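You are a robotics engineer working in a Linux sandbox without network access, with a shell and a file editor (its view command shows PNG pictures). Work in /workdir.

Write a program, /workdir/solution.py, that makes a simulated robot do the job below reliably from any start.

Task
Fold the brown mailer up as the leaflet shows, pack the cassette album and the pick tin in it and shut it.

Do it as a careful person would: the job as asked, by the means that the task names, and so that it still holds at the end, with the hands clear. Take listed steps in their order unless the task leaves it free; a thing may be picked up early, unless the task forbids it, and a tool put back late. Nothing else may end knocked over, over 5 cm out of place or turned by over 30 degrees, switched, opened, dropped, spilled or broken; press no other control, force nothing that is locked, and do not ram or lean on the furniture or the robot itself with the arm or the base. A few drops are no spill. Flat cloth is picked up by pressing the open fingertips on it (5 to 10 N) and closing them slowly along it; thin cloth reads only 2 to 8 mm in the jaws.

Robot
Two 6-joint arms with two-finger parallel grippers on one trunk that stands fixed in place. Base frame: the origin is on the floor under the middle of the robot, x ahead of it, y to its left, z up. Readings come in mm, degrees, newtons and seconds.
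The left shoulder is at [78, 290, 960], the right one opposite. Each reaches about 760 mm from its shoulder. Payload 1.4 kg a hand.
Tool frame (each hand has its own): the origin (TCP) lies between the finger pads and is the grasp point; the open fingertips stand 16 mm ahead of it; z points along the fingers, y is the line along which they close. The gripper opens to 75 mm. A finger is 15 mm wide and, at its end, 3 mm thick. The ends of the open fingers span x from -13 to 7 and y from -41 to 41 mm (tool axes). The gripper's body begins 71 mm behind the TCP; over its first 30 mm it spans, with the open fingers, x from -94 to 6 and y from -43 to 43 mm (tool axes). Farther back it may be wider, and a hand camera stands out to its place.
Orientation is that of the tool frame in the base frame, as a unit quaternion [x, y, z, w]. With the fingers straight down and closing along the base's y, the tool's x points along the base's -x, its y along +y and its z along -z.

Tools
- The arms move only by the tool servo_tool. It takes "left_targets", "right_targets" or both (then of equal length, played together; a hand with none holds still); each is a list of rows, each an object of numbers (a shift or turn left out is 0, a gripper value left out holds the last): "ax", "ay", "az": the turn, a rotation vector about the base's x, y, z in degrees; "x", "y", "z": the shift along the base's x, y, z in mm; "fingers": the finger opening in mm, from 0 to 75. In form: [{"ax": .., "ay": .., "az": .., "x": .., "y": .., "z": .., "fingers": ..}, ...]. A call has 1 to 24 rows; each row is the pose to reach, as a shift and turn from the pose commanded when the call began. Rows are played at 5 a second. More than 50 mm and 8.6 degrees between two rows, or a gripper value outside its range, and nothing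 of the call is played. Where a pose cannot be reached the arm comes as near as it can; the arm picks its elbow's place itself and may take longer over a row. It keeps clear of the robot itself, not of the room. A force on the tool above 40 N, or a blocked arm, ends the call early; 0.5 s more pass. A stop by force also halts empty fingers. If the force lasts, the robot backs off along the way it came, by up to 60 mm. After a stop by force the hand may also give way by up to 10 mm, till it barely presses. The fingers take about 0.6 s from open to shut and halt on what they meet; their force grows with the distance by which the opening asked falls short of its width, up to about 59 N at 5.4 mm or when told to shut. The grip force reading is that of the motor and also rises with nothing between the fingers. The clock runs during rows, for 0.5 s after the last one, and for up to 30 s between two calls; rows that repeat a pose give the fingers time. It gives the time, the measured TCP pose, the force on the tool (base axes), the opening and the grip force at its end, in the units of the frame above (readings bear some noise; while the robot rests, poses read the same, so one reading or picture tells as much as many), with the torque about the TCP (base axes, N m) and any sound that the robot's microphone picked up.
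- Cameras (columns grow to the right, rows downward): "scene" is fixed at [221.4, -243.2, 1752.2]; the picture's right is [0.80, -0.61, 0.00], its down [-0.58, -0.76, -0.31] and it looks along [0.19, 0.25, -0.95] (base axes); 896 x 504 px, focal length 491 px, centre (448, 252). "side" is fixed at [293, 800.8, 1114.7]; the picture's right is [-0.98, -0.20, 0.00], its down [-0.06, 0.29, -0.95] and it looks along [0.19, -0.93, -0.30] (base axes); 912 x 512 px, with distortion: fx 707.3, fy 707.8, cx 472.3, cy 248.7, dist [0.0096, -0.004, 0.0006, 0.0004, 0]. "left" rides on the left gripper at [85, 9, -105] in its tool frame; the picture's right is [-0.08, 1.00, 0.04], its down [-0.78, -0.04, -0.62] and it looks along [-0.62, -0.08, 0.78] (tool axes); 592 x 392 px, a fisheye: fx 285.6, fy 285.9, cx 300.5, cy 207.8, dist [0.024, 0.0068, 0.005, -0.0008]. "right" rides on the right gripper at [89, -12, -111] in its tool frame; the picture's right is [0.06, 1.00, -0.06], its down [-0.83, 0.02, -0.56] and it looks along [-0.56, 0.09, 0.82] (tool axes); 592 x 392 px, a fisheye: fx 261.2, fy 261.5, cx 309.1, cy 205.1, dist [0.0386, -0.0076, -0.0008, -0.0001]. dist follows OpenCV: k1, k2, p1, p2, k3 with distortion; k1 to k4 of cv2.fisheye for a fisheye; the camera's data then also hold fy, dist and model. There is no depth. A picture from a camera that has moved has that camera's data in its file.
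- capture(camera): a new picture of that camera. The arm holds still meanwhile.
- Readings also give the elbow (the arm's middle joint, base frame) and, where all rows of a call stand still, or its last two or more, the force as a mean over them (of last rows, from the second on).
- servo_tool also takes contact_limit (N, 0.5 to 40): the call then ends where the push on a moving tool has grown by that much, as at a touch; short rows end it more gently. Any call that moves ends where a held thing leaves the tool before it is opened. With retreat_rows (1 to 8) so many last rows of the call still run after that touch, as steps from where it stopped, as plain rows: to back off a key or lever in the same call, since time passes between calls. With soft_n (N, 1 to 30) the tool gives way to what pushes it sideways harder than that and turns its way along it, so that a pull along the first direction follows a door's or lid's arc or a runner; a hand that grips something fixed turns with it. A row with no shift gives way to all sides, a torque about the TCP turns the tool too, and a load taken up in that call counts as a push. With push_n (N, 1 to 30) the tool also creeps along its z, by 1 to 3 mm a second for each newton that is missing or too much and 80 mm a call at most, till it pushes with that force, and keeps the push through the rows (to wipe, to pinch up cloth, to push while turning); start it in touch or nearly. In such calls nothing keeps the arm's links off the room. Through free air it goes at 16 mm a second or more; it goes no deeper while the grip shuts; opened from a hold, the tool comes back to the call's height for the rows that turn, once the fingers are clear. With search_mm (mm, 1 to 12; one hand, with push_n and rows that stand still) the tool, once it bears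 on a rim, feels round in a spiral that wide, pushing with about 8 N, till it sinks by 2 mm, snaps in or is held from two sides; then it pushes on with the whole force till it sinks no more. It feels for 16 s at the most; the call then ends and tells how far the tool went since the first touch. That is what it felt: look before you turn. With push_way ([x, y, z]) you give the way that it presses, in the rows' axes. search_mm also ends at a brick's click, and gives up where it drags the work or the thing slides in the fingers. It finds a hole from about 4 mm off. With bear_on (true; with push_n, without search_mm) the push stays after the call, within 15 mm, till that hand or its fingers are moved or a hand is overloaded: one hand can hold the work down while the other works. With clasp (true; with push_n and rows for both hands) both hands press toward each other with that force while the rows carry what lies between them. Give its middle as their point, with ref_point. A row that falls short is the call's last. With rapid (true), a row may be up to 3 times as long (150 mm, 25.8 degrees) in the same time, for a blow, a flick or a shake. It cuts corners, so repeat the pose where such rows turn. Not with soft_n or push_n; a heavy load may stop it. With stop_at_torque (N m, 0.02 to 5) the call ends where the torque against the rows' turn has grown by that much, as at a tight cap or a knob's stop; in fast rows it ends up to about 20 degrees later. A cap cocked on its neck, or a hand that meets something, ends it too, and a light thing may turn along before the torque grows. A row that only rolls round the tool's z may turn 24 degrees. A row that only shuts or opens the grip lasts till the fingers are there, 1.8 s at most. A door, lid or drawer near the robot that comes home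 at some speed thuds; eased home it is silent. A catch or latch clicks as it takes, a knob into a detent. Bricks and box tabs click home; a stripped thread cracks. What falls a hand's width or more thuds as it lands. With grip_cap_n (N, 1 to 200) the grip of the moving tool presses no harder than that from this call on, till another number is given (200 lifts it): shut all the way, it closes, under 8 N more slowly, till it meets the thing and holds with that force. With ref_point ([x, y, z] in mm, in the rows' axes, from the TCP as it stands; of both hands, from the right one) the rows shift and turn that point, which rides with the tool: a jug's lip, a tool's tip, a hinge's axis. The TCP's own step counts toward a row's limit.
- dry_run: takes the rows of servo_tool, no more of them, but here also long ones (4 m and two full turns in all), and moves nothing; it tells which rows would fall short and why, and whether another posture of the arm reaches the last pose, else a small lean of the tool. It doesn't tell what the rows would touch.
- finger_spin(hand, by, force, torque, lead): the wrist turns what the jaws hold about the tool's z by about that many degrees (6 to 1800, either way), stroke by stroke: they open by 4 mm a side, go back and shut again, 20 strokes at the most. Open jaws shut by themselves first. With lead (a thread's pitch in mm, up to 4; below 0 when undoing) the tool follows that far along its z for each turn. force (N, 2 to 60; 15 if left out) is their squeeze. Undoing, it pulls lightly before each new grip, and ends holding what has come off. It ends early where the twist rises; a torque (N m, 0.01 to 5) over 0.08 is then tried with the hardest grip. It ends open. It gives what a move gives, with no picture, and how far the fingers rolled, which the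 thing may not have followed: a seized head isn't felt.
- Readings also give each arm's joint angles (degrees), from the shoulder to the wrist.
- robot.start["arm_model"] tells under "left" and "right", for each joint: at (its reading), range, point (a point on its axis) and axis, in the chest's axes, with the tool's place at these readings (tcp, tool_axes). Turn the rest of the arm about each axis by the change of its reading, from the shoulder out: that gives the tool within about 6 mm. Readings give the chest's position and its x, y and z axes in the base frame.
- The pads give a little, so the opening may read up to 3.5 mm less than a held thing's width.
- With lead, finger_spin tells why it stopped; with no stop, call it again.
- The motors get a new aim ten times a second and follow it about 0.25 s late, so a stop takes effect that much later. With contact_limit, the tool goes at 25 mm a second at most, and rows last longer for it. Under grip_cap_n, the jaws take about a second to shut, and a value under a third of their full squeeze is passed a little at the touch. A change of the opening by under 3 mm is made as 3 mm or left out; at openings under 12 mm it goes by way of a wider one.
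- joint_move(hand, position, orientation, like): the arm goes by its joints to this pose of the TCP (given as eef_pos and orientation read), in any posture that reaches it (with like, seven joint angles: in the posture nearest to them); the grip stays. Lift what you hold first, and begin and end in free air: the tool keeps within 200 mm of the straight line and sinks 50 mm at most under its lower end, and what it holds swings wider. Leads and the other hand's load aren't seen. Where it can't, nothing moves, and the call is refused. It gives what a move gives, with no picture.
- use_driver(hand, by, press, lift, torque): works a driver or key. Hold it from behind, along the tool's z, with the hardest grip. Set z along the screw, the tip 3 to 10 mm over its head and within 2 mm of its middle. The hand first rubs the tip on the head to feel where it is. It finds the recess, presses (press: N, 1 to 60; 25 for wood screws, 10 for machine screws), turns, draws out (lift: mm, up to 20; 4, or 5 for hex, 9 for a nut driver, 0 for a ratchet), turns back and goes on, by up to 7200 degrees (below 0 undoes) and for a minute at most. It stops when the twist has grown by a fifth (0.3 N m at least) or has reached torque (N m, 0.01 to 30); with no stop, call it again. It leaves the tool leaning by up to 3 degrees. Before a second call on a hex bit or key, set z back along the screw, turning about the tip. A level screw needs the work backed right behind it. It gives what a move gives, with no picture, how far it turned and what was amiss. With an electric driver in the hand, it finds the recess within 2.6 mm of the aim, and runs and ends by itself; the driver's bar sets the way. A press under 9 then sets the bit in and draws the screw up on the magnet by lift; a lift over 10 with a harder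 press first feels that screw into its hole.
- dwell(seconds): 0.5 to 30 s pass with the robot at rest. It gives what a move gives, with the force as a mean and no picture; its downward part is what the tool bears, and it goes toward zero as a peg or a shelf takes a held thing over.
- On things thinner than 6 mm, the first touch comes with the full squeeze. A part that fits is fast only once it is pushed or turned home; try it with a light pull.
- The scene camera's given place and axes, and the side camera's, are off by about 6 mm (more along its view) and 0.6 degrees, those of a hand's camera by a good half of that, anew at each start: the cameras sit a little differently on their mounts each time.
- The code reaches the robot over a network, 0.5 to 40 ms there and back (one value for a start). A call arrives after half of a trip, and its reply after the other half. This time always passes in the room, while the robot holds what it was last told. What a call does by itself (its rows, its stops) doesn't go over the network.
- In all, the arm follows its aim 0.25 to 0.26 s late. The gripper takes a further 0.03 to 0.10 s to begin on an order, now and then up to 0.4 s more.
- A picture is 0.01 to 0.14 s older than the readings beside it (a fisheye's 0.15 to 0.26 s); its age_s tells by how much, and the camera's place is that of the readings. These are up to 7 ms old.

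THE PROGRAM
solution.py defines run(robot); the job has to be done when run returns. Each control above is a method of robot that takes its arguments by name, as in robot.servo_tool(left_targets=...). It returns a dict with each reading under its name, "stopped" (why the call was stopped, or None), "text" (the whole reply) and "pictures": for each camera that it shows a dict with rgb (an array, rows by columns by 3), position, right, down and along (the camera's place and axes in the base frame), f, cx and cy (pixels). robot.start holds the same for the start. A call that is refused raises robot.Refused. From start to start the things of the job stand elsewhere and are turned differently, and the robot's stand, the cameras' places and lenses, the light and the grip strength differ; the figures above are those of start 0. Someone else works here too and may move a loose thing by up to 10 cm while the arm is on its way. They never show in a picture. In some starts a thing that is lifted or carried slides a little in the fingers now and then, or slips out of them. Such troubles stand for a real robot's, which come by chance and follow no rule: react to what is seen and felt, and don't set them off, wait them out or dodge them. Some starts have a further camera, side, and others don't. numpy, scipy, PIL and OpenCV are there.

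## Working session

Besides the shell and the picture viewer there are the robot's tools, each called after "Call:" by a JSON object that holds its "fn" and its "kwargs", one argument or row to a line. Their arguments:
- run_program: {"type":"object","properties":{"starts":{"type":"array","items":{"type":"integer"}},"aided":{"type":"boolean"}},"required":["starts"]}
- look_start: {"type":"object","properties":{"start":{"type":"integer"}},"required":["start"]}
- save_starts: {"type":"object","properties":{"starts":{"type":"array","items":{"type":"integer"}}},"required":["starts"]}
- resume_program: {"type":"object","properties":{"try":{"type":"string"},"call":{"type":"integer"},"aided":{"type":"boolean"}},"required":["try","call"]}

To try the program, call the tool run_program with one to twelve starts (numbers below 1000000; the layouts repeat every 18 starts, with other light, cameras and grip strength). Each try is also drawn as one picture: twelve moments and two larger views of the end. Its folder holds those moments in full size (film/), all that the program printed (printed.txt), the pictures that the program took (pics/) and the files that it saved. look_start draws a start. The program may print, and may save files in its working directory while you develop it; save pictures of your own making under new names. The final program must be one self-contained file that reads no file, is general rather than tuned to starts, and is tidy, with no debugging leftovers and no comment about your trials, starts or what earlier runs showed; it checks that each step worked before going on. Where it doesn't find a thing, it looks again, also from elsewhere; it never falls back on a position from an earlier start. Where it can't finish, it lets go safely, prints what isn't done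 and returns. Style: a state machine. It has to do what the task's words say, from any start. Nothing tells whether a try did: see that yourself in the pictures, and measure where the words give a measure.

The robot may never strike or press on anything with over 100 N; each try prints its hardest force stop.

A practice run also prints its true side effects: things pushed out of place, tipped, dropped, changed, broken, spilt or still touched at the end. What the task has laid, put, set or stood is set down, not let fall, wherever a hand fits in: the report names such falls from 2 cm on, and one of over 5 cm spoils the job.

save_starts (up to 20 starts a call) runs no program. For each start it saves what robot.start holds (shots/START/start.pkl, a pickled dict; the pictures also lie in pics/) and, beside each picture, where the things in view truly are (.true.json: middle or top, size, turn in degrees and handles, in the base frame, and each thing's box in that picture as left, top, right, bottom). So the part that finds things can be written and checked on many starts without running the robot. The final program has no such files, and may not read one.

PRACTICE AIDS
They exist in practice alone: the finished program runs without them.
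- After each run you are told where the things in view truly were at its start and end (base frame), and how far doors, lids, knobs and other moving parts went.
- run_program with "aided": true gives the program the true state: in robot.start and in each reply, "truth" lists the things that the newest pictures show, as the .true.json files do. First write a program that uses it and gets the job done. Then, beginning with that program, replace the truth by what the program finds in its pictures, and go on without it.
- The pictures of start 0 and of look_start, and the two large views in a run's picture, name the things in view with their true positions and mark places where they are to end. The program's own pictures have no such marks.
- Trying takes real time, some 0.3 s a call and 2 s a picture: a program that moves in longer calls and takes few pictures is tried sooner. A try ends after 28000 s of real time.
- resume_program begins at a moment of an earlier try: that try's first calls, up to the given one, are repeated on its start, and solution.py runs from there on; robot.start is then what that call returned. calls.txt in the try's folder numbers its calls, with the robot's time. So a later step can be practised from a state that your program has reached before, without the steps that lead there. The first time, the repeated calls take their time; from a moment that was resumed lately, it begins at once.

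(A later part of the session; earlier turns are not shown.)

Call:
{"fn": "run_program", "kwargs": {
  "starts": [22,23,26,28,32,35,36,39,43,47,51,52],
  "aided": true
}}

```text
start 22: the program ran to its end; ended at 869 s after 401 calls; force stops 0; side effects: none; picture: runs/108_start22/film.png
truly, at the start (base frame, mm): brown mailer middle [359.0, -17.0, 748.0], turned -107.0 degrees; cassette album middle [485.0, 283.0, 784.0], turned -102.0 degrees; brown mailer inside top [363.0, -18.0, 750.0], turned -107.0 degrees; pick tin middle [513.0, -402.0, 755.0], turned 149.0 degrees; brown mailer right wall top middle [310.0, -175.0, 748.0], turned to 0.0 degrees (shut 90.0, open 0.0); brown mailer right outer wall middle [320.0, -143.0, 748.0], turned to -0.0 degrees (shut 90.0, open 0.0); brown mailer right inner wall middle [300.0, -206.0, 748.0], turned to 0.0 degrees (shut 90.0, open 0.0); brown mailer right front ear middle [240.0, -110.0, 748.0], turned to -0.0 degrees (shut 90.0, open 0.0); brown mailer right back ear middle [404.0, -161.0, 748.0], turned to 0.0 degrees (shut 90.0, open 0.0); brown mailer front wall middle [276.0, 9.0, 748.0], turned to 0.0 degrees (shut 90.0, open 0.0); brown mailer back wall middle [443.0, -43.0, 748.0], turned to -0.0 degrees (shut 90.0, open 0.0); brown mailer right lid wing middle [492.0, -176.0, 748.0], turned to 0.0 degrees (shut 90.0, open 0.0); brown mailer lid middle [525.0, -68.0, 748.0], turned to -0.0 degrees (shut 90.0, open 0.0); brown mailer left front ear middle [313.0, 127.0, 748.0], turned to -0.0 degrees (shut 90.0, open 0.0); brown mailer left outer wall middle [398.0, 110.0, 748.0], turned to -0.0 degrees (shut 90.0, open 0.0); brown mailer left inner wall middle [418.0, 173.0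, 748.0], turned to 0.0 degrees (shut 90.0, open 0.0)
truly, at the end (base frame, mm): brown mailer middle [403.0, -5.0, 748.0], turned -91.0 degrees; cassette album middle [416.0, 1.0, 758.0], turned -90.0 degrees; brown mailer inside top [407.0, -5.0, 750.0], turned -91.0 degrees; pick tin middle [407.0, -7.0, 774.0], turned 179.0 degrees; brown mailer right wall top middle [400.0, -104.0, 809.0], turned to 79.8 degrees (shut 90.0, open 0.0); brown mailer right front ear middle [368.0, -103.0, 777.0], turned to 89.5 degrees (shut 90.0, open 0.0); brown mailer left wall top middle [405.0, 94.0, 809.0], turned to 80.2 degrees (shut 90.0, open 0.0); brown mailer right outer wall middle [400.0, -107.0, 778.0], turned to 89.6 degrees (shut 90.0, open 0.0); brown mailer left front ear middle [373.0, 95.0, 777.0], turned to 89.5 degrees (shut 90.0, open 0.0); brown mailer right inner wall middle [400.0, -100.0, 780.0], turned to 99.4 degrees (shut 90.0, open 0.0); brown mailer right lid wing middle [401.0, -96.0, 784.0], turned to 89.0 degrees (shut 90.0, open 0.0); brown mailer left outer wall middle [405.0, 97.0, 778.0], turned to 89.6 degrees (shut 90.0, open 0.0); brown mailer left inner wall middle [405.0, 90.0, 780.0], turned to 99.0 degrees (shut 90.0, open 0.0); brown mailer right back ear middle [432.0, -104.0, 776.0], turned to 89.5 degrees (shut 90.0, open 0.0); brown mailer left lid wing middle [405.0, 86.0, 784.0], turned to 89.0 degrees (shut 90.0, open 0.0); brown mailer left back ear middle [436.0, 93.0, 776.0], turned to 89.5 degrees (shut 90.0, open 0.0)
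truly, parts that move: brown mailer right wall top turns from 90 (shut) to 0 (open) degrees: 0 at the start, 0 to 102.3 on the way, 79.8 at the end; brown mailer right outer wall turns from 90 (shut) to 0 (open) degrees: -0 at the start, -0 to 90.4 on the way, 89.6 at the end; brown mailer right inner wall turns from 90 (shut) to 0 (open) degrees: 0 at the start, -3.5 to 110.4 on the way, 99.4 at the end; brown mailer right front ear turns from 90 (shut) to 0 (open) degrees: -0 at the start, -27.9 to 153.8 on the way, 89.5 at the end; brown mailer right back ear turns from 90 (shut) to 0 (open) degrees: 0 at the start, -14.6 to 152.2 on the way, 89.5 at the end; brown mailer front wall turns from 90 (shut) to 0 (open) degrees: 0 at the start, 0 to 146.9 on the way, 89.1 at the end; brown mailer back wall turns from 90 (shut) to 0 (open) degrees: -0 at the start, -0 to 141.9 on the way, 91.3 at the end; brown mailer right lid wing turns from 90 (shut) to 0 (open) degrees: 0 at the start, 0 to 162.7 on the way, 89 at the end

start 23: the program ran to its end; ended at 1201 s after 551 calls; force stops 0; side effects: none; picture: runs/108_start23/film.png
truly, at the start (base frame, mm): brown mailer middle [297.0, -27.0, 747.0], turned -103.0 degrees; cassette album middle [426.0, 261.0, 780.0], turned -85.0 degrees; brown mailer inside top [301.0, -28.0, 749.0], turned -103.0 degrees; pick tin middle [357.0, -467.0, 754.0], turned -48.0 degrees; brown mailer right outer wall middle [269.0, -148.0, 747.0], turned to 0.0 degrees (shut 90.0, open 0.0); brown mailer right wall top middle [263.0, -178.0, 747.0], turned to 0.0 degrees (shut 90.0, open 0.0); brown mailer right inner wall middle [256.0, -207.0, 747.0], turned to 0.0 degrees (shut 90.0, open 0.0);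 brown mailer right back ear middle [358.0, -166.0, 747.0], turned to 0.0 degrees (shut 90.0, open 0.0); brown mailer right front ear middle [182.0, -126.0, 747.0], turned to -0.0 degrees (shut 90.0, open 0.0); brown mailer back wall middle [386.0, -47.0, 747.0], turned to -0.0 degrees (shut 90.0, open 0.0); brown mailer right lid wing middle [452.0, -170.0, 747.0], turned to 0.0 degrees (shut 90.0, open 0.0); brown mailer front wall middle [207.0, -7.0, 747.0], turned to 0.0 degrees (shut 90.0, open 0.0); brown mailer lid middle [474.0, -66.0, 747.0], turned to -0.0 degrees (shut 90.0, open 0.0); brown mailer left inner wall middle [337.0, 154.0, 747.0], turned to 0.0 degrees (shut 90.0, open 0.0); brown mailer left outer wall middle [324.0, 95.0, 747.0], turned to 0.0 degrees (shut 90.0, open 0.0); brown mailer left back ear middle [412.0, 73.0, 747.0], turned to 0.0 degrees (shut 90.0, open 0.0)
truly, at the end (base frame, mm): brown mailer middle [404.0, 0.0, 747.0], turned -90.0 degrees; cassette album middle [431.0, -4.0, 758.0], turned -90.0 degrees; brown mailer inside top [409.0, 0.0, 749.0], turned -90.0 degrees; pick tin middle [421.0, -1.0, 775.0], turned 2.0 degrees; brown mailer right wall top middle [405.0, -94.0, 802.0], turned to 80.4 degrees (shut 90.0, open 0.0); brown mailer right front ear middle [369.0, -94.0, 773.0], turned to 89.6 degrees (shut 90.0, open 0.0); brown mailer left wall top middle [404.0, 95.0, 802.0], turned to 79.8 degrees (shut 90.0, open 0.0); brown mailer left front ear middle [367.0, 95.0, 773.0], turned to 89.6 degrees (shut 90.0, open 0.0); brown mailer right outer wall middle [405.0, -97.0, 774.0], turned to 89.6 degrees (shut 90.0, open 0.0); brown mailer left outer wall middle [404.0, 98.0, 774.0], turned to 89.6 degrees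 (shut 90.0, open 0.0); brown mailer right inner wall middle [405.0, -90.0, 776.0], turned to 98.8 degrees (shut 90.0, open 0.0); brown mailer right lid wing middle [406.0, -86.0, 779.0], turned to 88.9 degrees (shut 90.0, open 0.0); brown mailer left inner wall middle [404.0, 91.0, 776.0], turned to 99.3 degrees (shut 90.0, open 0.0); brown mailer left lid wing middle [405.0, 87.0, 779.0], turned to 88.9 degrees (shut 90.0, open 0.0); brown mailer right back ear middle [441.0, -94.0, 773.0], turned to 89.6 degrees (shut 90.0, open 0.0); brown mailer left back ear middle [440.0, 95.0, 773.0], turned to 89.6 degrees (shut 90.0, open 0.0)
truly, parts that move: brown mailer right outer wall turns from 90 (shut) to 0 (open) degrees: 0 at the start, 0 to 91.1 on the way, 89.6 at the end; brown mailer right wall top turns from 90 (shut) to 0 (open) degrees: 0 at the start, 0 to 100 on the way, 80.4 at the end; brown mailer right inner wall turns from 90 (shut) to 0 (open) degrees: 0 at the start, -2.8 to 110.1 on the way, 98.8 at the end; brown mailer right back ear turns from 90 (shut) to 0 (open) degrees: 0 at the start, -17.1 to 153.8 on the way, 89.6 at the end; brown mailer right front ear turns from 90 (shut) to 0 (open) degrees: -0 at the start, -27.9 to 152.8 on the way, 89.6 at the end; brown mailer back wall turns from 90 (shut) to 0 (open) degrees: -0 at the start, -0 to 142.4 on the way, 90.6 at the end; brown mailer right lid wing turns from 90 (shut) to 0 (open) degrees: 0 at the start, -2.5 to 157.5 on the way, 88.9 at the end; brown mailer front wall turns from 90 (shut) to 0 (open) degrees: 0 at the start, 0 to 146.5 on the way, 89.3 at the end

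start 26: the program ran to its end; ended at 971 s after 400 calls; force stops 0; side effects: none; picture: runs/108_start26/film.png
truly, at the start (base frame, mm): brown mailer middle [403.0, 60.0, 751.0], turned -102.0 degrees; cassette album middle [475.0, 360.0, 784.0], turned -65.0 degrees; brown mailer inside top [406.0, 59.0, 753.0], turned -102.0 degrees; pick tin middle [582.0, -247.0, 758.0], turned -98.0 degrees; brown mailer left front ear middle [346.0, 197.0, 751.0], turned to -0.0 degrees (shut 90.0, open 0.0); brown mailer front wall middle [319.0, 78.0, 751.0], turned to 0.0 degrees (shut 90.0, open 0.0); brown mailer left outer wall middle [430.0, 187.0, 751.0], turned to -0.0 degrees (shut 90.0, open 0.0); brown mailer left wall top middle [437.0, 219.0, 751.0], turned to 0.0 degrees (shut 90.0, open 0.0); brown mailer left inner wall middle [444.0, 250.0, 751.0], turned to 0.0 degrees (shut 90.0, open 0.0); brown mailer right front ear middle [294.0, -41.0, 751.0], turned to -0.0 degrees (shut 90.0, open 0.0); brown mailer left back ear middle [511.0, 161.0, 751.0], turned to 0.0 degrees (shut 90.0, open 0.0); brown mailer back wall middle [486.0, 42.0, 751.0], turned to -0.0 degrees (shut 90.0, open 0.0); brown mailer right outer wall middle [375.0, -67.0, 751.0], turned to -0.0 degrees (shut 90.0, open 0.0); brown mailer right wall top middle [368.0, -99.0, 751.0], turned to 0.0 degrees (shut 90.0, open 0.0); brown mailer right back ear middle [459.0, -77.0, 751.0], turned to 0.0 degrees (shut 90.0, open 0.0); brown mailer right inner wall middle [361.0, -131.0, 751.0], turned to 0.0 degrees (shut 90.0, open 0.0)
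truly, at the end (base frame, mm): brown mailer middle [388.0, 13.0, 751.0], turned -90.0 degrees; cassette album middle [399.0, 15.0, 762.0], turned -84.0 degrees; brown mailer inside top [392.0, 12.0, 753.0], turned -90.0 degrees; pick tin middle [395.0, 14.0, 778.0], turned 180.0 degrees; brown mailer left wall top middle [389.0, 109.0, 811.0], turned to 79.7 degrees (shut 90.0, open 0.0); brown mailer left front ear middle [357.0, 110.0, 780.0], turned to 89.5 degrees (shut 90.0, open 0.0); brown mailer left outer wall middle [389.0, 113.0, 781.0], turned to 89.6 degrees (shut 90.0, open 0.0); brown mailer left inner wall middle [389.0, 106.0, 783.0], turned to 99.5 degrees (shut 90.0, open 0.0); brown mailer left lid wing middle [389.0, 102.0, 786.0], turned to 89.0 degrees (shut 90.0, open 0.0); brown mailer right wall top middle [387.0, -84.0, 811.0], turned to 82.6 degrees (shut 90.0, open 0.0); brown mailer left back ear middle [419.0, 109.0, 779.0], turned to 89.5 degrees (shut 90.0, open 0.0); brown mailer right front ear middle [356.0, -84.0, 780.0], turned to 89.5 degrees (shut 90.0, open 0.0); brown mailer right outer wall middle [387.0, -88.0, 781.0], turned to 89.6 degrees (shut 90.0, open 0.0); brown mailer right inner wall middle [387.0, -81.0, 782.0], turned to 96.7 degrees (shut 90.0, open 0.0); brown mailer right lid wing middle [387.0, -77.0, 786.0], turned to 89.0 degrees (shut 90.0, open 0.0); brown mailer right back ear middle [418.0, -85.0, 779.0], turned to 89.5 degrees (shut 90.0, open 0.0)
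truly, parts that move: brown mailer left front ear turns from 90 (shut) to 0 (open) degrees: -0 at the start, -27.9 to 159.5 on the way, 89.5 at the end; brown mailer front wall turns from 90 (shut) to 0 (open) degrees: 0 at the start, 0 to 146.9 on the way, 89.1 at the end; brown mailer left outer wall turns from 90 (shut) to 0 (open) degrees: -0 at the start, -0 to 90.5 on the way, 89.6 at the end; brown mailer left wall top turns from 90 (shut) to 0 (open) degrees: 0 at the start, 0 to 103.8 on the way, 79.7 at the end; brown mailer left inner wall turns from 90 (shut) to 0 (open) degrees: 0 at the start, -3.4 to 110 on the way, 99.5 at the end; brown mailer right front ear turns from 90 (shut) to 0 (open) degrees: -0 at the start, -27.9 to 153.4 on the way, 89.5 at the end; brown mailer left back ear turns from 90 (shut) to 0 (open) degrees: 0 at the start, -3.6 to 148.7 on the way, 89.5 at the end; brown mailer back wall turns from 90 (shut) to 0 (open) degrees: -0 at the start, -0 to 142.1 on the way, 91.3 at the end

start 28: the program ran to its end; ended at 1154 s after 507 calls; force stops 0; side effects: none; picture: runs/108_start28/film.png
truly, at the start (base frame, mm): brown mailer middle [448.0, 128.0, 739.0], turned -91.0 degrees; cassette album middle [489.0, 434.0, 770.0], turned -74.0 degrees; brown mailer inside top [452.0, 128.0, 740.0], turned -91.0 degrees; pick tin middle [594.0, -239.0, 745.0], turned -95.0 degrees; brown mailer left front ear middle [370.0, 250.0, 739.0], turned to -0.0 degrees (shut 90.0, open 0.0); brown mailer front wall middle [366.0, 130.0, 739.0], turned to 0.0 degrees (shut 90.0, open 0.0); brown mailer left outer wall middle [451.0, 257.0, 739.0], turned to -0.0 degrees (shut 90.0, open 0.0); brown mailer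 left wall top middle [452.0, 289.0, 739.0], turned to 0.0 degrees (shut 90.0, open 0.0); brown mailer left inner wall middle [453.0, 320.0, 739.0], turned to 0.0 degrees (shut 90.0, open 0.0); brown mailer left back ear middle [532.0, 246.0, 739.0], turned to 0.0 degrees (shut 90.0, open 0.0); brown mailer right front ear middle [364.0, 9.0, 739.0], turned to -0.0 degrees (shut 90.0, open 0.0); brown mailer back wall middle [530.0, 126.0, 739.0], turned to -0.0 degrees (shut 90.0, open 0.0); brown mailer right outer wall middle [445.0, -1.0, 739.0], turned to -0.0 degrees (shut 90.0, open 0.0); brown mailer right wall top middle [444.0, -33.0, 739.0], turned to 0.0 degrees (shut 90.0, open 0.0); brown mailer left lid wing middle [614.0, 233.0, 739.0], turned to 0.0 degrees (shut 90.0, open 0.0); brown mailer right back ear middle [526.0, 5.0, 739.0], turned to 0.0 degrees (shut 90.0, open 0.0)
truly, at the end (base frame, mm): brown mailer middle [425.0, -9.0, 739.0], turned -87.0 degrees; cassette album middle [430.0, -10.0, 749.0], turned -85.0 degrees; brown mailer inside top [428.0, -9.0, 740.0], turned -87.0 degrees; pick tin middle [415.0, -16.0, 765.0], turned -179.0 degrees; brown mailer right wall top middle [430.0, -106.0, 796.0], turned to 80.2 degrees (shut 90.0, open 0.0); brown mailer right front ear middle [400.0, -108.0, 766.0], turned to 89.5 degrees (shut 90.0, open 0.0); brown mailer right outer wall middle [430.0, -110.0, 767.0], turned to 89.6 degrees (shut 90.0, open 0.0); brown mailer left wall top middle [420.0, 88.0, 796.0], turned to 79.7 degrees (shut 90.0, open 0.0); brown mailer right inner wall middle [430.0, -103.0, 769.0], turned to 99.0 degrees (shut 90.0, open 0.0); brown mailer right lid wing middle [430.0, -99.0, 773.0], turned to 89.0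 degrees (shut 90.0, open 0.0); brown mailer left front ear middle [390.0, 86.0, 766.0], turned to 89.5 degrees (shut 90.0, open 0.0); brown mailer left outer wall middle [420.0, 91.0, 767.0], turned to 89.6 degrees (shut 90.0, open 0.0); brown mailer right back ear middle [459.0, -105.0, 765.0], turned to 89.5 degrees (shut 90.0, open 0.0); brown mailer left inner wall middle [420.0, 84.0, 769.0], turned to 99.4 degrees (shut 90.0, open 0.0); brown mailer left lid wing middle [421.0, 80.0, 773.0], turned to 89.0 degrees (shut 90.0, open 0.0); brown mailer left back ear middle [449.0, 89.0, 765.0], turned to 89.5 degrees (shut 90.0, open 0.0)
truly, parts that move: brown mailer left front ear turns from 90 (shut) to 0 (open) degrees: -0 at the start, -21.8 to 156.9 on the way, 89.5 at the end; brown mailer front wall turns from 90 (shut) to 0 (open) degrees: 0 at the start, 0 to 144.2 on the way, 89.1 at the end; brown mailer left outer wall turns from 90 (shut) to 0 (open) degrees: -0 at the start, -0 to 90.5 on the way, 89.6 at the end; brown mailer left wall top turns from 90 (shut) to 0 (open) degrees: 0 at the start, -0.1 to 101.8 on the way, 79.7 at the end; brown mailer left inner wall turns from 90 (shut) to 0 (open) degrees: 0 at the start, -3.4 to 107.3 on the way, 99.4 at the end; brown mailer left back ear turns from 90 (shut) to 0 (open) degrees: 0 at the start, -0.9 to 147.4 on the way, 89.5 at the end; brown mailer right front ear turns from 90 (shut) to 0 (open) degrees: -0 at the start, -21.8 to 149.1 on the way, 89.5 at the end; brown mailer back wall turns from 90 (shut) to 0 (open) degrees: -0 at the start, -0 to 141.8 on the way, 91.3 at the end

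start 32: the program ran to its end; ended at 880 s after 377 calls; force stops 0; side effects: none; picture: runs/108_start32/film.png
truly, at the start (base frame, mm): brown mailer middle [300.0, -60.0, 748.0], turned -86.0 degrees; cassette album middle [384.0, 245.0, 783.0], turned -103.0 degrees; brown mailer inside top [304.0, -60.0, 749.0], turned -86.0 degrees; pick tin middle [343.0, -424.0, 754.0], turned 67.0 degrees; brown mailer right wall top middle [311.0, -225.0, 748.0], turned to 0.0 degrees (shut 90.0, open 0.0); brown mailer left outer wall middle [292.0, 73.0, 748.0], turned to -0.0 degrees (shut 90.0, open 0.0); brown mailer right outer wall middle [309.0, -192.0, 748.0], turned to -0.0 degrees (shut 90.0, open 0.0); brown mailer right inner wall middle [313.0, -257.0, 748.0], turned to 0.0 degrees (shut 90.0, open 0.0); brown mailer left front ear middle [205.0, 60.0, 748.0], turned to -0.0 degrees (shut 90.0, open 0.0); brown mailer left wall top middle [290.0, 105.0, 748.0], turned to 0.0 degrees (shut 90.0, open 0.0); brown mailer right back ear middle [396.0, -180.0, 748.0], turned to 0.0 degrees (shut 90.0, open 0.0); brown mailer left inner wall middle [288.0, 138.0, 748.0], turned to 0.0 degrees (shut 90.0, open 0.0); brown mailer right front ear middle [221.0, -191.0, 748.0], turned to -0.0 degrees (shut 90.0, open 0.0); brown mailer front wall middle [212.0, -65.0, 748.0], turned to 0.0 degrees (shut 90.0, open 0.0); brown mailer left back ear middle [380.0, 72.0, 748.0], turned to 0.0 degrees (shut 90.0, open 0.0); brown mailer back wall middle [389.0, -54.0, 748.0], turned to -0.0 degrees (shut 90.0, open 0.0)
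truly, at the end (base frame, mm): brown mailer middle [407.0, -10.0, 748.0], turned -89.0 degrees; cassette album middle [427.0, -10.0, 758.0], turned 91.0 degrees; brown mailer inside top [411.0, -10.0, 749.0], turned -89.0 degrees; pick tin middle [413.0, -12.0, 773.0], turned 1.0 degrees; brown mailer right wall top middle [409.0, -110.0, 807.0], turned to 80.5 degrees (shut 90.0, open 0.0); brown mailer right front ear middle [376.0, -110.0, 776.0], turned to 89.5 degrees (shut 90.0, open 0.0); brown mailer right outer wall middle [409.0, -113.0, 777.0], turned to 89.6 degrees (shut 90.0, open 0.0); brown mailer left wall top middle [405.0, 90.0, 807.0], turned to 79.7 degrees (shut 90.0, open 0.0); brown mailer right inner wall middle [409.0, -106.0, 779.0], turned to 98.7 degrees (shut 90.0, open 0.0); brown mailer right lid wing middle [409.0, -102.0, 783.0], turned to 89.0 degrees (shut 90.0, open 0.0); brown mailer left front ear middle [371.0, 90.0, 776.0], turned to 89.5 degrees (shut 90.0, open 0.0); snare drum second tension screw middle [588.0, 481.0, 710.0], turned to -0.0 degrees (shut 0.0, open 360.0); brown mailer left outer wall middle [405.0, 94.0, 777.0], turned to 89.6 degrees (shut 90.0, open 0.0); brown mailer right back ear middle [442.0, -109.0, 775.0], turned to 89.5 degrees (shut 90.0, open 0.0); brown mailer left inner wall middle [405.0, 87.0, 779.0], turned to 99.5 degrees (shut 90.0, open 0.0); snare drum first tension screw middle [497.0, 658.0, 710.0], turned to -0.0 degrees (shut 0.0, open 360.0)
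truly, parts that move: brown mailer right wall top turns from 90 (shut) to 0 (open) degrees: 0 at the start, 0 to 100.8 on the way, 80.5 at the end; brown mailer left outer wall turns from 90 (shut) to 0 (open) degrees: -0 at the start, -0 to 90.5 on the way, 89.6 at the end; brown mailer right outer wall turns from 90 (shut) to 0 (open) degrees: -0 at the start, -0 to 90.4 on the way, 89.6 at the end; brown mailer right inner wall turns from 90 (shut) to 0 (open) degrees: 0 at the start, -1.6 to 109.6 on the way, 98.7 at the end; brown mailer left front ear turns from 90 (shut) to 0 (open) degrees: -0 at the start, -37 to 154.5 on the way, 89.5 at the end; brown mailer left wall top turns from 90 (shut) to 0 (open) degrees: 0 at the start, 0 to 104 on the way, 79.7 at the end; brown mailer right back ear turns from 90 (shut) to 0 (open) degrees: 0 at the start, -16.8 to 153.1 on the way, 89.5 at the end; brown mailer left inner wall turns from 90 (shut) to 0 (open) degrees: 0 at the start, -3.4 to 108.2 on the way, 99.5 at the end

start 35: the program ran to its end; ended at 1797 s after 755 calls; force stops 2, the hardest at 42 N; side effects: none; picture: runs/108_start35/film.png
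truly, at the start (base frame, mm): brown mailer middle [342.0, -113.0, 746.0], turned -89.0 degrees; cassette album middle [436.0, 191.0, 781.0], turned -86.0 degrees; brown mailer inside top [346.0, -113.0, 747.0], turned -89.0 degrees; pick tin middle [390.0, -486.0, 752.0], turned -106.0 degrees; brown mailer right inner wall middle [345.0, -304.0, 746.0], turned to 0.0 degrees (shut 90.0, open 0.0); brown mailer right wall top middle [344.0, -271.0, 746.0], turned to 0.0 degrees (shut 90.0, open 0.0); brown mailer right front ear middle [253.0, -232.0, 746.0], turned to -0.0 degrees (shut 90.0, open 0.0); brown mailer left inner wall middle [340.0, 78.0, 746.0], turned to 0.0 degrees (shut 90.0, open 0.0); brown mailer right outer wall middle [344.0, -238.0, 746.0], turned to -0.0 degrees (shut 90.0, open 0.0); snare drum first tension screw middle [525.0, 606.0, 708.0], turned to -0.0 degrees (shut 0.0, open 360.0); brown mailer left wall top middle [340.0, 45.0, 746.0], turned to 0.0 degrees (shut 90.0, open 0.0); snare drum second tension screw middle [618.0, 430.0, 708.0], turned to -0.0 degrees (shut 0.0, open 360.0); brown mailer left outer wall middle [340.0, 11.0, 746.0], turned to -0.0 degrees (shut 90.0, open 0.0); brown mailer right back ear middle [434.0, -230.0, 746.0], turned to 0.0 degrees (shut 90.0, open 0.0); brown mailer left front ear middle [250.0, 3.0, 746.0], turned to -0.0 degrees (shut 90.0, open 0.0); hi-hat stand top cymbal middle [242.0, 817.0, 866.0], slid to -0.0 (shut 0.0, open 28.0)
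truly, at the end (base frame, mm): brown mailer middle [413.0, -31.0, 746.0], turned -95.0 degrees; cassette album middle [430.0, -30.0, 756.0], turned -93.0 degrees; brown mailer inside top [417.0, -32.0, 747.0], turned -95.0 degrees; pick tin middle [445.0, -25.0, 772.0], turned 87.0 degrees; brown mailer right lid wing middle [409.0, -115.0, 837.0], turned to 87.2 degrees (shut 90.0, open 0.0); brown mailer right wall top middle [406.0, -122.0, 806.0], turned to 93.9 degrees (shut 90.0, open 0.0); brown mailer right front ear middle [372.0, -119.0, 775.0], turned to 89.5 degrees (shut 90.0, open 0.0); brown mailer right outer wall middle [405.0, -125.0, 776.0], turned to 89.6 degrees (shut 90.0, open 0.0); brown mailer right inner wall middle [406.0, -118.0, 776.0], turned to 85.4 degrees (shut 90.0, open 0.0); brown mailer right back ear middle [439.0, -124.0, 774.0], turned to 89.6 degrees (shut 90.0, open 0.0); snare drum first tension screw middle [525.0, 606.0, 708.0], turned to -0.0 degrees (shut 0.0, open 360.0); hi-hat stand top cymbal middle [242.0, 817.0, 866.0], slid to -0.0 (shut 0.0, open 28.0); brown mailer tuck flap middle [378.0, -28.0, 873.0], turned to 103.0 degrees (shut 90.0, open 0.0); snare drum second tension screw middle [618.0, 430.0, 708.0], turned to -0.0 degrees (shut 0.0, open 360.0); brown mailer left lid wing middle [422.0, 52.0, 837.0], turned to 87.7 degrees (shut 90.0, open 0.0); brown mailer left wall top middle [420.0, 59.0, 807.0], turned to 83.1 degrees (shut 90.0, open 0.0)
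truly, parts that move: brown mailer right inner wall turns from 90 (shut) to 0 (open) degrees: 0 at the start, -3.5 to 109.3 on the way, 85.4 at the end; brown mailer right wall top turns from 90 (shut) to 0 (open) degrees: 0 at the start, 0 to 105.2 on the way, 93.9 at the end; brown mailer right front ear turns from 90 (shut) to 0 (open) degrees: -0 at the start, -32.5 to 158.5 on the way, 89.5 at the end; brown mailer left inner wall turns from 90 (shut) to 0 (open) degrees: 0 at the start, -3.2 to 108.1 on the way, 96.2 at the end; brown mailer right outer wall turns from 90 (shut) to 0 (open) degrees: -0 at the start, -0 to 90.6 on the way, 89.6 at the end; snare drum first tension screw turns from 0 (shut) to 360 (open) degrees: -0 at the start, -0 to -0 on the way, -0 at the end; brown mailer left wall top turns from 90 (shut) to 0 (open) degrees: 0 at the start, 0 to 100.8 on the way, 83.1 at the end; snare drum second tension screw turns from 0 (shut) to 360 (open) degrees: -0 at the start, -0 to -0 on the way, -0 at the end

start 36: the program ran to its end; ended at 891 s after 393 calls; force stops 0; side effects: none; picture: runs/108_start36/film.png
truly, at the start (base frame, mm): brown mailer middle [386.0, 23.0, 739.0], turned -93.0 degrees; cassette album middle [509.0, 304.0, 771.0], turned -88.0 degrees; brown mailer inside top [390.0, 23.0, 740.0], turned -93.0 degrees; pick tin middle [470.0, -324.0, 746.0], turned 140.0 degrees; brown mailer right front ear middle [296.0, -93.0, 739.0], turned to -0.0 degrees (shut 90.0, open 0.0); brown mailer right outer wall middle [380.0, -104.0, 739.0], turned to -0.0 degrees (shut 90.0, open 0.0); brown mailer right wall top middle [378.0, -137.0, 739.0], turned to 0.0 degrees (shut 90.0, open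 0.0); brown mailer right inner wall middle [377.0, -169.0, 739.0], turned to 0.0 degrees (shut 90.0, open 0.0); brown mailer front wall middle [301.0, 27.0, 739.0], turned to 0.0 degrees (shut 90.0, open 0.0); brown mailer right back ear middle [465.0, -101.0, 739.0], turned to 0.0 degrees (shut 90.0, open 0.0); brown mailer back wall middle [472.0, 19.0, 739.0], turned to -0.0 degrees (shut 90.0, open 0.0); brown mailer right lid wing middle [552.0, -94.0, 739.0], turned to 0.0 degrees (shut 90.0, open 0.0); brown mailer left front ear middle [308.0, 147.0, 739.0], turned to -0.0 degrees (shut 90.0, open 0.0); brown mailer left outer wall middle [393.0, 151.0, 739.0], turned to -0.0 degrees (shut 90.0, open 0.0); brown mailer lid middle [556.0, 15.0, 739.0], turned to -0.0 degrees (shut 90.0, open 0.0); brown mailer left back ear middle [477.0, 139.0, 739.0], turned to 0.0 degrees (shut 90.0, open 0.0)
truly, at the end (base frame, mm): brown mailer middle [396.0, -6.0, 739.0], turned -90.0 degrees; cassette album middle [404.0, -12.0, 749.0], turned -89.0 degrees; brown mailer inside top [400.0, -6.0, 740.0], turned -90.0 degrees; pick tin middle [408.0, -6.0, 766.0], turned 180.0 degrees; brown mailer right wall top middle [396.0, -101.0, 798.0], turned to 79.9 degrees (shut 90.0, open 0.0); brown mailer left wall top middle [397.0, 89.0, 798.0], turned to 80.0 degrees (shut 90.0, open 0.0); brown mailer right front ear middle [365.0, -101.0, 767.0], turned to 89.5 degrees (shut 90.0, open 0.0); brown mailer left front ear middle [365.0, 89.0, 767.0], turned to 89.5 degrees (shut 90.0, open 0.0); brown mailer right outer wall middle [396.0, -105.0, 768.0], turned to 89.6 degrees (shut 90.0, open 0.0); brown mailer left outer wall middle [397.0, 92.0, 768.0], turned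 to 89.6 degrees (shut 90.0, open 0.0); brown mailer right inner wall middle [396.0, -98.0, 770.0], turned to 99.3 degrees (shut 90.0, open 0.0); brown mailer right lid wing middle [397.0, -94.0, 774.0], turned to 89.0 degrees (shut 90.0, open 0.0); brown mailer left inner wall middle [397.0, 85.0, 770.0], turned to 99.2 degrees (shut 90.0, open 0.0); brown mailer left lid wing middle [397.0, 81.0, 774.0], turned to 89.0 degrees (shut 90.0, open 0.0); brown mailer right back ear middle [427.0, -101.0, 766.0], turned to 89.5 degrees (shut 90.0, open 0.0); brown mailer left back ear middle [427.0, 89.0, 766.0], turned to 89.5 degrees (shut 90.0, open 0.0)
truly, parts that move: brown mailer right front ear turns from 90 (shut) to 0 (open) degrees: -0 at the start, -29.5 to 155.1 on the way, 89.5 at the end; brown mailer right outer wall turns from 90 (shut) to 0 (open) degrees: -0 at the start, -0 to 90.4 on the way, 89.6 at the end; brown mailer right wall top turns from 90 (shut) to 0 (open) degrees: 0 at the start, 0 to 101.6 on the way, 79.9 at the end; brown mailer right inner wall turns from 90 (shut) to 0 (open) degrees: 0 at the start, -1.3 to 110.5 on the way, 99.3 at the end; brown mailer front wall turns from 90 (shut) to 0 (open) degrees: 0 at the start, 0 to 147.4 on the way, 89.1 at the end; brown mailer right back ear turns from 90 (shut) to 0 (open) degrees: 0 at the start, -14.3 to 151 on the way, 89.5 at the end; brown mailer back wall turns from 90 (shut) to 0 (open) degrees: -0 at the start, -0 to 141.6 on the way, 91.3 at the end; brown mailer right lid wing turns from 90 (shut) to 0 (open) degrees: 0 at the start, 0 to 160.6 on the way, 89 at the end

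start 39: the program ran to its end; ended at 938 s after 439 calls; force stops 1, the hardest at 40 N; side effects: none; picture: runs/108_start39/film.png
truly, at the start (base frame, mm): brown mailer middle [350.0, 1.0, 741.0], turned -86.0 degrees; cassette album middle [410.0, 318.0, 773.0], turned -92.0 degrees; brown mailer inside top [353.0, 1.0, 742.0], turned -86.0 degrees; pick tin middle [463.0, -319.0, 747.0], turned 129.0 degrees; brown mailer left wall top middle [340.0, 161.0, 741.0], turned to 0.0 degrees (shut 90.0, open 0.0); brown mailer left outer wall middle [342.0, 130.0, 741.0], turned to -0.0 degrees (shut 90.0, open 0.0); brown mailer left inner wall middle [338.0, 191.0, 741.0], turned to 0.0 degrees (shut 90.0, open 0.0); brown mailer left back ear middle [424.0, 128.0, 741.0], turned to 0.0 degrees (shut 90.0, open 0.0); brown mailer left front ear middle [260.0, 118.0, 741.0], turned to -0.0 degrees (shut 90.0, open 0.0); brown mailer right front ear middle [275.0, -126.0, 741.0], turned to -0.0 degrees (shut 90.0, open 0.0); brown mailer right outer wall middle [358.0, -127.0, 741.0], turned to -0.0 degrees (shut 90.0, open 0.0); brown mailer right wall top middle [360.0, -158.0, 741.0], turned to 0.0 degrees (shut 90.0, open 0.0); brown mailer right inner wall middle [362.0, -189.0, 741.0], turned to 0.0 degrees (shut 90.0, open 0.0); brown mailer left lid wing middle [509.0, 121.0, 741.0], turned to 0.0 degrees (shut 90.0, open 0.0); brown mailer back wall middle [433.0, 6.0, 741.0], turned to -0.0 degrees (shut 90.0, open 0.0); brown mailer front wall middle [267.0, -4.0, 741.0], turned to 0.0 degrees (shut 90.0, open 0.0)
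truly, at the end (base frame, mm): brown mailer middle [384.0, -11.0, 741.0], turned -86.0 degrees; cassette album middle [402.0, -13.0, 751.0], turned 94.0 degrees; brown mailer inside top [387.0, -11.0, 742.0], turned -86.0 degrees; pick tin middle [392.0, -12.0, 768.0], turned -176.0 degrees; brown mailer right wall top middle [390.0, -108.0, 797.0], turned to 80.2 degrees (shut 90.0, open 0.0); brown mailer right front ear middle [358.0, -110.0, 768.0], turned to 89.5 degrees (shut 90.0, open 0.0); brown mailer right outer wall middle [390.0, -112.0, 769.0], turned to 89.6 degrees (shut 90.0, open 0.0); brown mailer left wall top middle [377.0, 87.0, 797.0], turned to 80.1 degrees (shut 90.0, open 0.0); brown mailer right inner wall middle [390.0, -104.0, 770.0], turned to 99.0 degrees (shut 90.0, open 0.0); brown mailer right lid wing middle [389.0, -100.0, 774.0], turned to 88.9 degrees (shut 90.0, open 0.0); brown mailer left front ear middle [346.0, 85.0, 768.0], turned to 89.5 degrees (shut 90.0, open 0.0); brown mailer left outer wall middle [377.0, 90.0, 769.0], turned to 89.6 degrees (shut 90.0, open 0.0); brown mailer right back ear middle [420.0, -106.0, 767.0], turned to 89.5 degrees (shut 90.0, open 0.0); brown mailer left inner wall middle [378.0, 83.0, 770.0], turned to 99.1 degrees (shut 90.0, open 0.0); brown mailer left lid wing middle [378.0, 79.0, 774.0], turned to 88.9 degrees (shut 90.0, open 0.0); brown mailer left back ear middle [408.0, 88.0, 767.0], turned to 89.5 degrees (shut 90.0, open 0.0)
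truly, parts that move: brown mailer left wall top turns from 90 (shut) to 0 (open) degrees: 0 at the start, 0 to 103.2 on the way, 80.1 at the end; brown mailer left outer wall turns from 90 (shut) to 0 (open) degrees: -0 at the start, -0 to 90.6 on the way, 89.6 at the end; brown mailer left inner wall turns from 90 (shut) to 0 (open) degrees: 0 at the start, -3.4 to 109.5 on the way, 99.1 at the end; brown mailer left back ear turns from 90 (shut) to 0 (open) degrees: 0 at the start, -6.7 to 150 on the way, 89.5 at the end; brown mailer left front ear turns from 90 (shut) to 0 (open) degrees: -0 at the start, -34.8 to 156.1 on the way, 89.5 at the end; brown mailer right front ear turns from 90 (shut) to 0 (open) degrees: -0 at the start, -34.8 to 151 on the way, 89.5 at the end; brown mailer right outer wall turns from 90 (shut) to 0 (open) degrees: -0 at the start, -0 to 90.5 on the way, 89.6 at the end; brown mailer right wall top turns from 90 (shut) to 0 (open) degrees: 0 at the start, 0 to 104.9 on the way, 80.2 at the end

start 43: the program ran to its end; ended at 818 s after 371 calls; force stops 0; side effects: none; picture: runs/108_start43/film.png
truly, at the start (base frame, mm): brown mailer middle [359.0, -78.0, 732.0], turned -80.0 degrees; cassette album middle [421.0, 233.0, 763.0], turned -89.0 degrees; brown mailer inside top [363.0, -77.0, 734.0], turned -80.0 degrees; pick tin middle [465.0, -437.0, 738.0], turned 109.0 degrees; brown mailer left front ear middle [256.0, 28.0, 732.0], turned to -0.0 degrees (shut 90.0, open 0.0); brown mailer right inner wall middle [392.0, -271.0, 732.0], turned to 0.0 degrees (shut 90.0, open 0.0); brown mailer right wall top middle [386.0, -239.0, 732.0], turned to 0.0 degrees (shut 90.0, open 0.0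); brown mailer left outer wall middle [337.0, 51.0, 732.0], turned to -0.0 degrees (shut 90.0, open 0.0); brown mailer left wall top middle [332.0, 83.0, 732.0], turned to 0.0 degrees (shut 90.0, open 0.0); brown mailer right outer wall middle [381.0, -207.0, 732.0], turned to -0.0 degrees (shut 90.0, open 0.0); brown mailer left inner wall middle [327.0, 115.0, 732.0], turned to 0.0 degrees (shut 90.0, open 0.0); brown mailer right front ear middle [296.0, -212.0, 732.0], turned to -0.0 degrees (shut 90.0, open 0.0); brown mailer right back ear middle [463.0, -184.0, 732.0], turned to 0.0 degrees (shut 90.0, open 0.0); brown mailer front wall middle [275.0, -92.0, 732.0], turned to 0.0 degrees (shut 90.0, open 0.0); brown mailer left back ear middle [422.0, 56.0, 732.0], turned to 0.0 degrees (shut 90.0, open 0.0); brown mailer back wall middle [444.0, -64.0, 732.0], turned to -0.0 degrees (shut 90.0, open 0.0)
truly, at the end (base frame, mm): brown mailer middle [399.0, -10.0, 732.0], turned -90.0 degrees; cassette album middle [408.0, -10.0, 743.0], turned 89.0 degrees; brown mailer inside top [403.0, -10.0, 734.0], turned -90.0 degrees; pick tin middle [396.0, -9.0, 759.0], turned -180.0 degrees; brown mailer right wall top middle [400.0, -107.0, 792.0], turned to 79.9 degrees (shut 90.0, open 0.0); brown mailer right front ear middle [369.0, -107.0, 761.0], turned to 89.5 degrees (shut 90.0, open 0.0); brown mailer right outer wall middle [400.0, -110.0, 762.0], turned to 89.6 degrees (shut 90.0, open 0.0); brown mailer right inner wall middle [400.0, -103.0, 764.0], turned to 99.3 degrees (shut 90.0, open 0.0); brown mailer right lid wing middle [400.0, -99.0, 767.0], turned to 89.0 degrees (shut 90.0, open 0.0); brown mailer left wall top middle [399.0, 88.0,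 792.0], turned to 80.0 degrees (shut 90.0, open 0.0); brown mailer left front ear middle [367.0, 87.0, 761.0], turned to 89.5 degrees (shut 90.0, open 0.0); brown mailer right back ear middle [431.0, -107.0, 760.0], turned to 89.5 degrees (shut 90.0, open 0.0); brown mailer left outer wall middle [399.0, 91.0, 762.0], turned to 89.6 degrees (shut 90.0, open 0.0); brown mailer left inner wall middle [399.0, 84.0, 764.0], turned to 99.2 degrees (shut 90.0, open 0.0); brown mailer left lid wing middle [399.0, 80.0, 767.0], turned to 89.0 degrees (shut 90.0, open 0.0); snare drum first tension screw middle [500.0, 654.0, 694.0], turned to -0.0 degrees (shut 0.0, open 360.0)
truly, parts that move: brown mailer left front ear turns from 90 (shut) to 0 (open) degrees: -0 at the start, -29.5 to 154.6 on the way, 89.5 at the end; brown mailer right inner wall turns from 90 (shut) to 0 (open) degrees: 0 at the start, -3.5 to 110.3 on the way, 99.3 at the end; brown mailer right wall top turns from 90 (shut) to 0 (open) degrees: 0 at the start, 0 to 102.8 on the way, 79.9 at the end; brown mailer left outer wall turns from 90 (shut) to 0 (open) degrees: -0 at the start, -0 to 90.5 on the way, 89.6 at the end; brown mailer left wall top turns from 90 (shut) to 0 (open) degrees: 0 at the start, 0 to 101.4 on the way, 80 at the end; brown mailer right outer wall turns from 90 (shut) to 0 (open) degrees: -0 at the start, -0 to 90.4 on the way, 89.6 at the end; brown mailer left inner wall turns from 90 (shut) to 0 (open) degrees: 0 at the start, -2.1 to 109.8 on the way, 99.2 at the end; brown mailer right front ear turns from 90 (shut) to 0 (open) degrees: -0 at the start, -29.5 to 149.9 on the way, 89.5 at the end

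start 47: the program ran to its end; ended at 866 s after 407 calls; force stops 0; side effects: none; picture: runs/108_start47/film.png
truly, at the start (base frame, mm): brown mailer middle [304.0, 9.0, 733.0], turned -63.0 degrees; cassette album middle [381.0, 329.0, 765.0], turned -91.0 degrees; brown mailer inside top [308.0, 10.0, 735.0], turned -63.0 degrees; pick tin middle [459.0, -310.0, 739.0], turned 56.0 degrees; brown mailer left back ear middle [326.0, 148.0, 733.0], turned to 0.0 degrees (shut 90.0, open 0.0); brown mailer left outer wall middle [250.0, 117.0, 733.0], turned to -0.0 degrees (shut 90.0, open 0.0); brown mailer right front ear middle [283.0, -130.0, 733.0], turned to -0.0 degrees (shut 90.0, open 0.0); brown mailer left wall top middle [237.0, 144.0, 733.0], turned to 0.0 degrees (shut 90.0, open 0.0); brown mailer front wall middle [231.0, -28.0, 733.0], turned to 0.0 degrees (shut 90.0, open 0.0); brown mailer left inner wall middle [223.0, 171.0, 733.0], turned to 0.0 degrees (shut 90.0, open 0.0); brown mailer back wall middle [378.0, 46.0, 733.0], turned to -0.0 degrees (shut 90.0, open 0.0); brown mailer left lid wing middle [406.0, 173.0, 733.0], turned to 0.0 degrees (shut 90.0, open 0.0); brown mailer right outer wall middle [358.0, -100.0, 733.0], turned to -0.0 degrees (shut 90.0, open 0.0); brown mailer right wall top middle [372.0, -127.0, 733.0], turned to 0.0 degrees (shut 90.0, open 0.0); brown mailer left front ear middle [180.0, 75.0, 733.0], turned to -0.0 degrees (shut 90.0, open 0.0); brown mailer right inner wall middle [385.0, -154.0, 733.0], turned to 0.0 degrees (shut 90.0, open 0.0)
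truly, at the end (base frame, mm): brown mailer middle [403.0, 3.0, 733.0], turned -92.0 degrees; cassette album middle [418.0, 1.0, 742.0], turned 83.0 degrees; brown mailer inside top [407.0, 3.0, 735.0], turned -92.0 degrees; pick tin middle [409.0, -1.0, 758.0], turned -2.0 degrees; brown mailer right wall top middle [399.0, -87.0, 788.0], turned to 80.2 degrees (shut 90.0, open 0.0); brown mailer left wall top middle [407.0, 93.0, 788.0], turned to 80.2 degrees (shut 90.0, open 0.0); brown mailer left front ear middle [376.0, 95.0, 759.0], turned to 89.5 degrees (shut 90.0, open 0.0); brown mailer right front ear middle [368.0, -86.0, 759.0], turned to 89.5 degrees (shut 90.0, open 0.0); brown mailer right outer wall middle [399.0, -91.0, 760.0], turned to 89.6 degrees (shut 90.0, open 0.0); brown mailer left outer wall middle [407.0, 97.0, 760.0], turned to 89.6 degrees (shut 90.0, open 0.0); brown mailer right inner wall middle [400.0, -84.0, 762.0], turned to 99.0 degrees (shut 90.0, open 0.0); brown mailer left inner wall middle [407.0, 90.0, 762.0], turned to 99.0 degrees (shut 90.0, open 0.0); brown mailer right lid wing middle [400.0, -80.0, 765.0], turned to 88.9 degrees (shut 90.0, open 0.0); brown mailer left lid wing middle [407.0, 86.0, 765.0], turned to 88.9 degrees (shut 90.0, open 0.0); brown mailer right back ear middle [430.0, -89.0, 758.0], turned to 89.5 degrees (shut 90.0, open 0.0); brown mailer left back ear middle [437.0, 92.0, 758.0], turned to 89.5 degrees (shut 90.0, open 0.0)
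truly, parts that move: brown mailer left back ear turns from 90 (shut) to 0 (open) degrees: 0 at the start, -0.8 to 151.6 on the way, 89.5 at the end; brown mailer left outer wall turns from 90 (shut) to 0 (open) degrees: -0 at the start, -0 to 90.6 on the way, 89.6 at the end; brown mailer right front ear turns from 90 (shut) to 0 (open) degrees: -0 at the start, -27.9 to 153.1 on the way, 89.5 at the end; brown mailer left wall top turns from 90 (shut) to 0 (open) degrees: 0 at the start, 0 to 100.9 on the way, 80.2 at the end; brown mailer front wall turns from 90 (shut) to 0 (open) degrees: 0 at the start, 0 to 146.5 on the way, 89 at the end; brown mailer left inner wall turns from 90 (shut) to 0 (open) degrees: 0 at the start, -3.3 to 110.1 on the way, 99 at the end; brown mailer back wall turns from 90 (shut) to 0 (open) degrees: -0 at the start, -0 to 140.6 on the way, 91.4 at the end; brown mailer left lid wing turns from 90 (shut) to 0 (open) degrees: 0 at the start, -0.5 to 172 on the way, 88.9 at the end

start 51: the program ran to its end; ended at 877 s after 379 calls; force stops 0; side effects: none; picture: runs/108_start51/film.png
truly, at the start (base frame, mm): brown mailer middle [395.0, 54.0, 732.0], turned -86.0 degrees; cassette album middle [452.0, 348.0, 763.0], turned -77.0 degrees; brown mailer inside top [399.0, 54.0, 733.0], turned -86.0 degrees; pick tin middle [528.0, -348.0, 738.0], turned -162.0 degrees; brown mailer right front ear middle [317.0, -72.0, 732.0], turned to -0.0 degrees (shut 90.0, open 0.0); brown mailer right wall top middle [408.0, -104.0, 732.0], turned to 0.0 degrees (shut 90.0, open 0.0); brown mailer right inner wall middle [410.0, -137.0, 732.0], turned to 0.0 degrees (shut 90.0, open 0.0); brown mailer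 right outer wall middle [405.0, -72.0, 732.0], turned to -0.0 degrees (shut 90.0, open 0.0); brown mailer front wall middle [307.0, 47.0, 732.0], turned to 0.0 degrees (shut 90.0, open 0.0); brown mailer right back ear middle [492.0, -58.0, 732.0], turned to 0.0 degrees (shut 90.0, open 0.0); brown mailer left front ear middle [299.0, 166.0, 732.0], turned to -0.0 degrees (shut 90.0, open 0.0); brown mailer left outer wall middle [385.0, 179.0, 732.0], turned to -0.0 degrees (shut 90.0, open 0.0); brown mailer left wall top middle [383.0, 212.0, 732.0], turned to 0.0 degrees (shut 90.0, open 0.0); brown mailer back wall middle [484.0, 61.0, 732.0], turned to -0.0 degrees (shut 90.0, open 0.0); brown mailer left inner wall middle [380.0, 244.0, 732.0], turned to 0.0 degrees (shut 90.0, open 0.0); brown mailer right lid wing middle [580.0, -39.0, 732.0], turned to 0.0 degrees (shut 90.0, open 0.0)
truly, at the end (base frame, mm): brown mailer middle [405.0, -15.0, 732.0], turned -92.0 degrees; cassette album middle [425.0, -8.0, 741.0], turned 87.0 degrees; brown mailer inside top [409.0, -15.0, 733.0], turned -92.0 degrees; pick tin middle [420.0, -17.0, 757.0], turned 177.0 degrees; brown mailer right wall top middle [402.0, -108.0, 791.0], turned to 80.9 degrees (shut 90.0, open 0.0); brown mailer right front ear middle [368.0, -107.0, 760.0], turned to 89.5 degrees (shut 90.0, open 0.0); brown mailer right outer wall middle [401.0, -111.0, 762.0], turned to 89.6 degrees (shut 90.0, open 0.0); brown mailer right inner wall middle [402.0, -104.0, 763.0], turned to 98.3 degrees (shut 90.0, open 0.0); brown mailer right lid wing middle [402.0, -100.0, 767.0], turned to 89.0 degrees (shut 90.0, open 0.0); brown mailer left wall top middle [409.0, 78.0, 792.0], turned to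 80.4 degrees (shut 90.0, open 0.0); brown mailer left front ear middle [376.0, 79.0, 760.0], turned to 89.5 degrees (shut 90.0, open 0.0); brown mailer right back ear middle [434.0, -109.0, 760.0], turned to 89.5 degrees (shut 90.0, open 0.0); brown mailer left outer wall middle [409.0, 81.0, 762.0], turned to 89.6 degrees (shut 90.0, open 0.0); brown mailer left inner wall middle [409.0, 74.0, 763.0], turned to 98.8 degrees (shut 90.0, open 0.0); brown mailer left lid wing middle [409.0, 70.0, 767.0], turned to 89.0 degrees (shut 90.0, open 0.0); brown mailer left back ear middle [442.0, 77.0, 760.0], turned to 89.5 degrees (shut 90.0, open 0.0)
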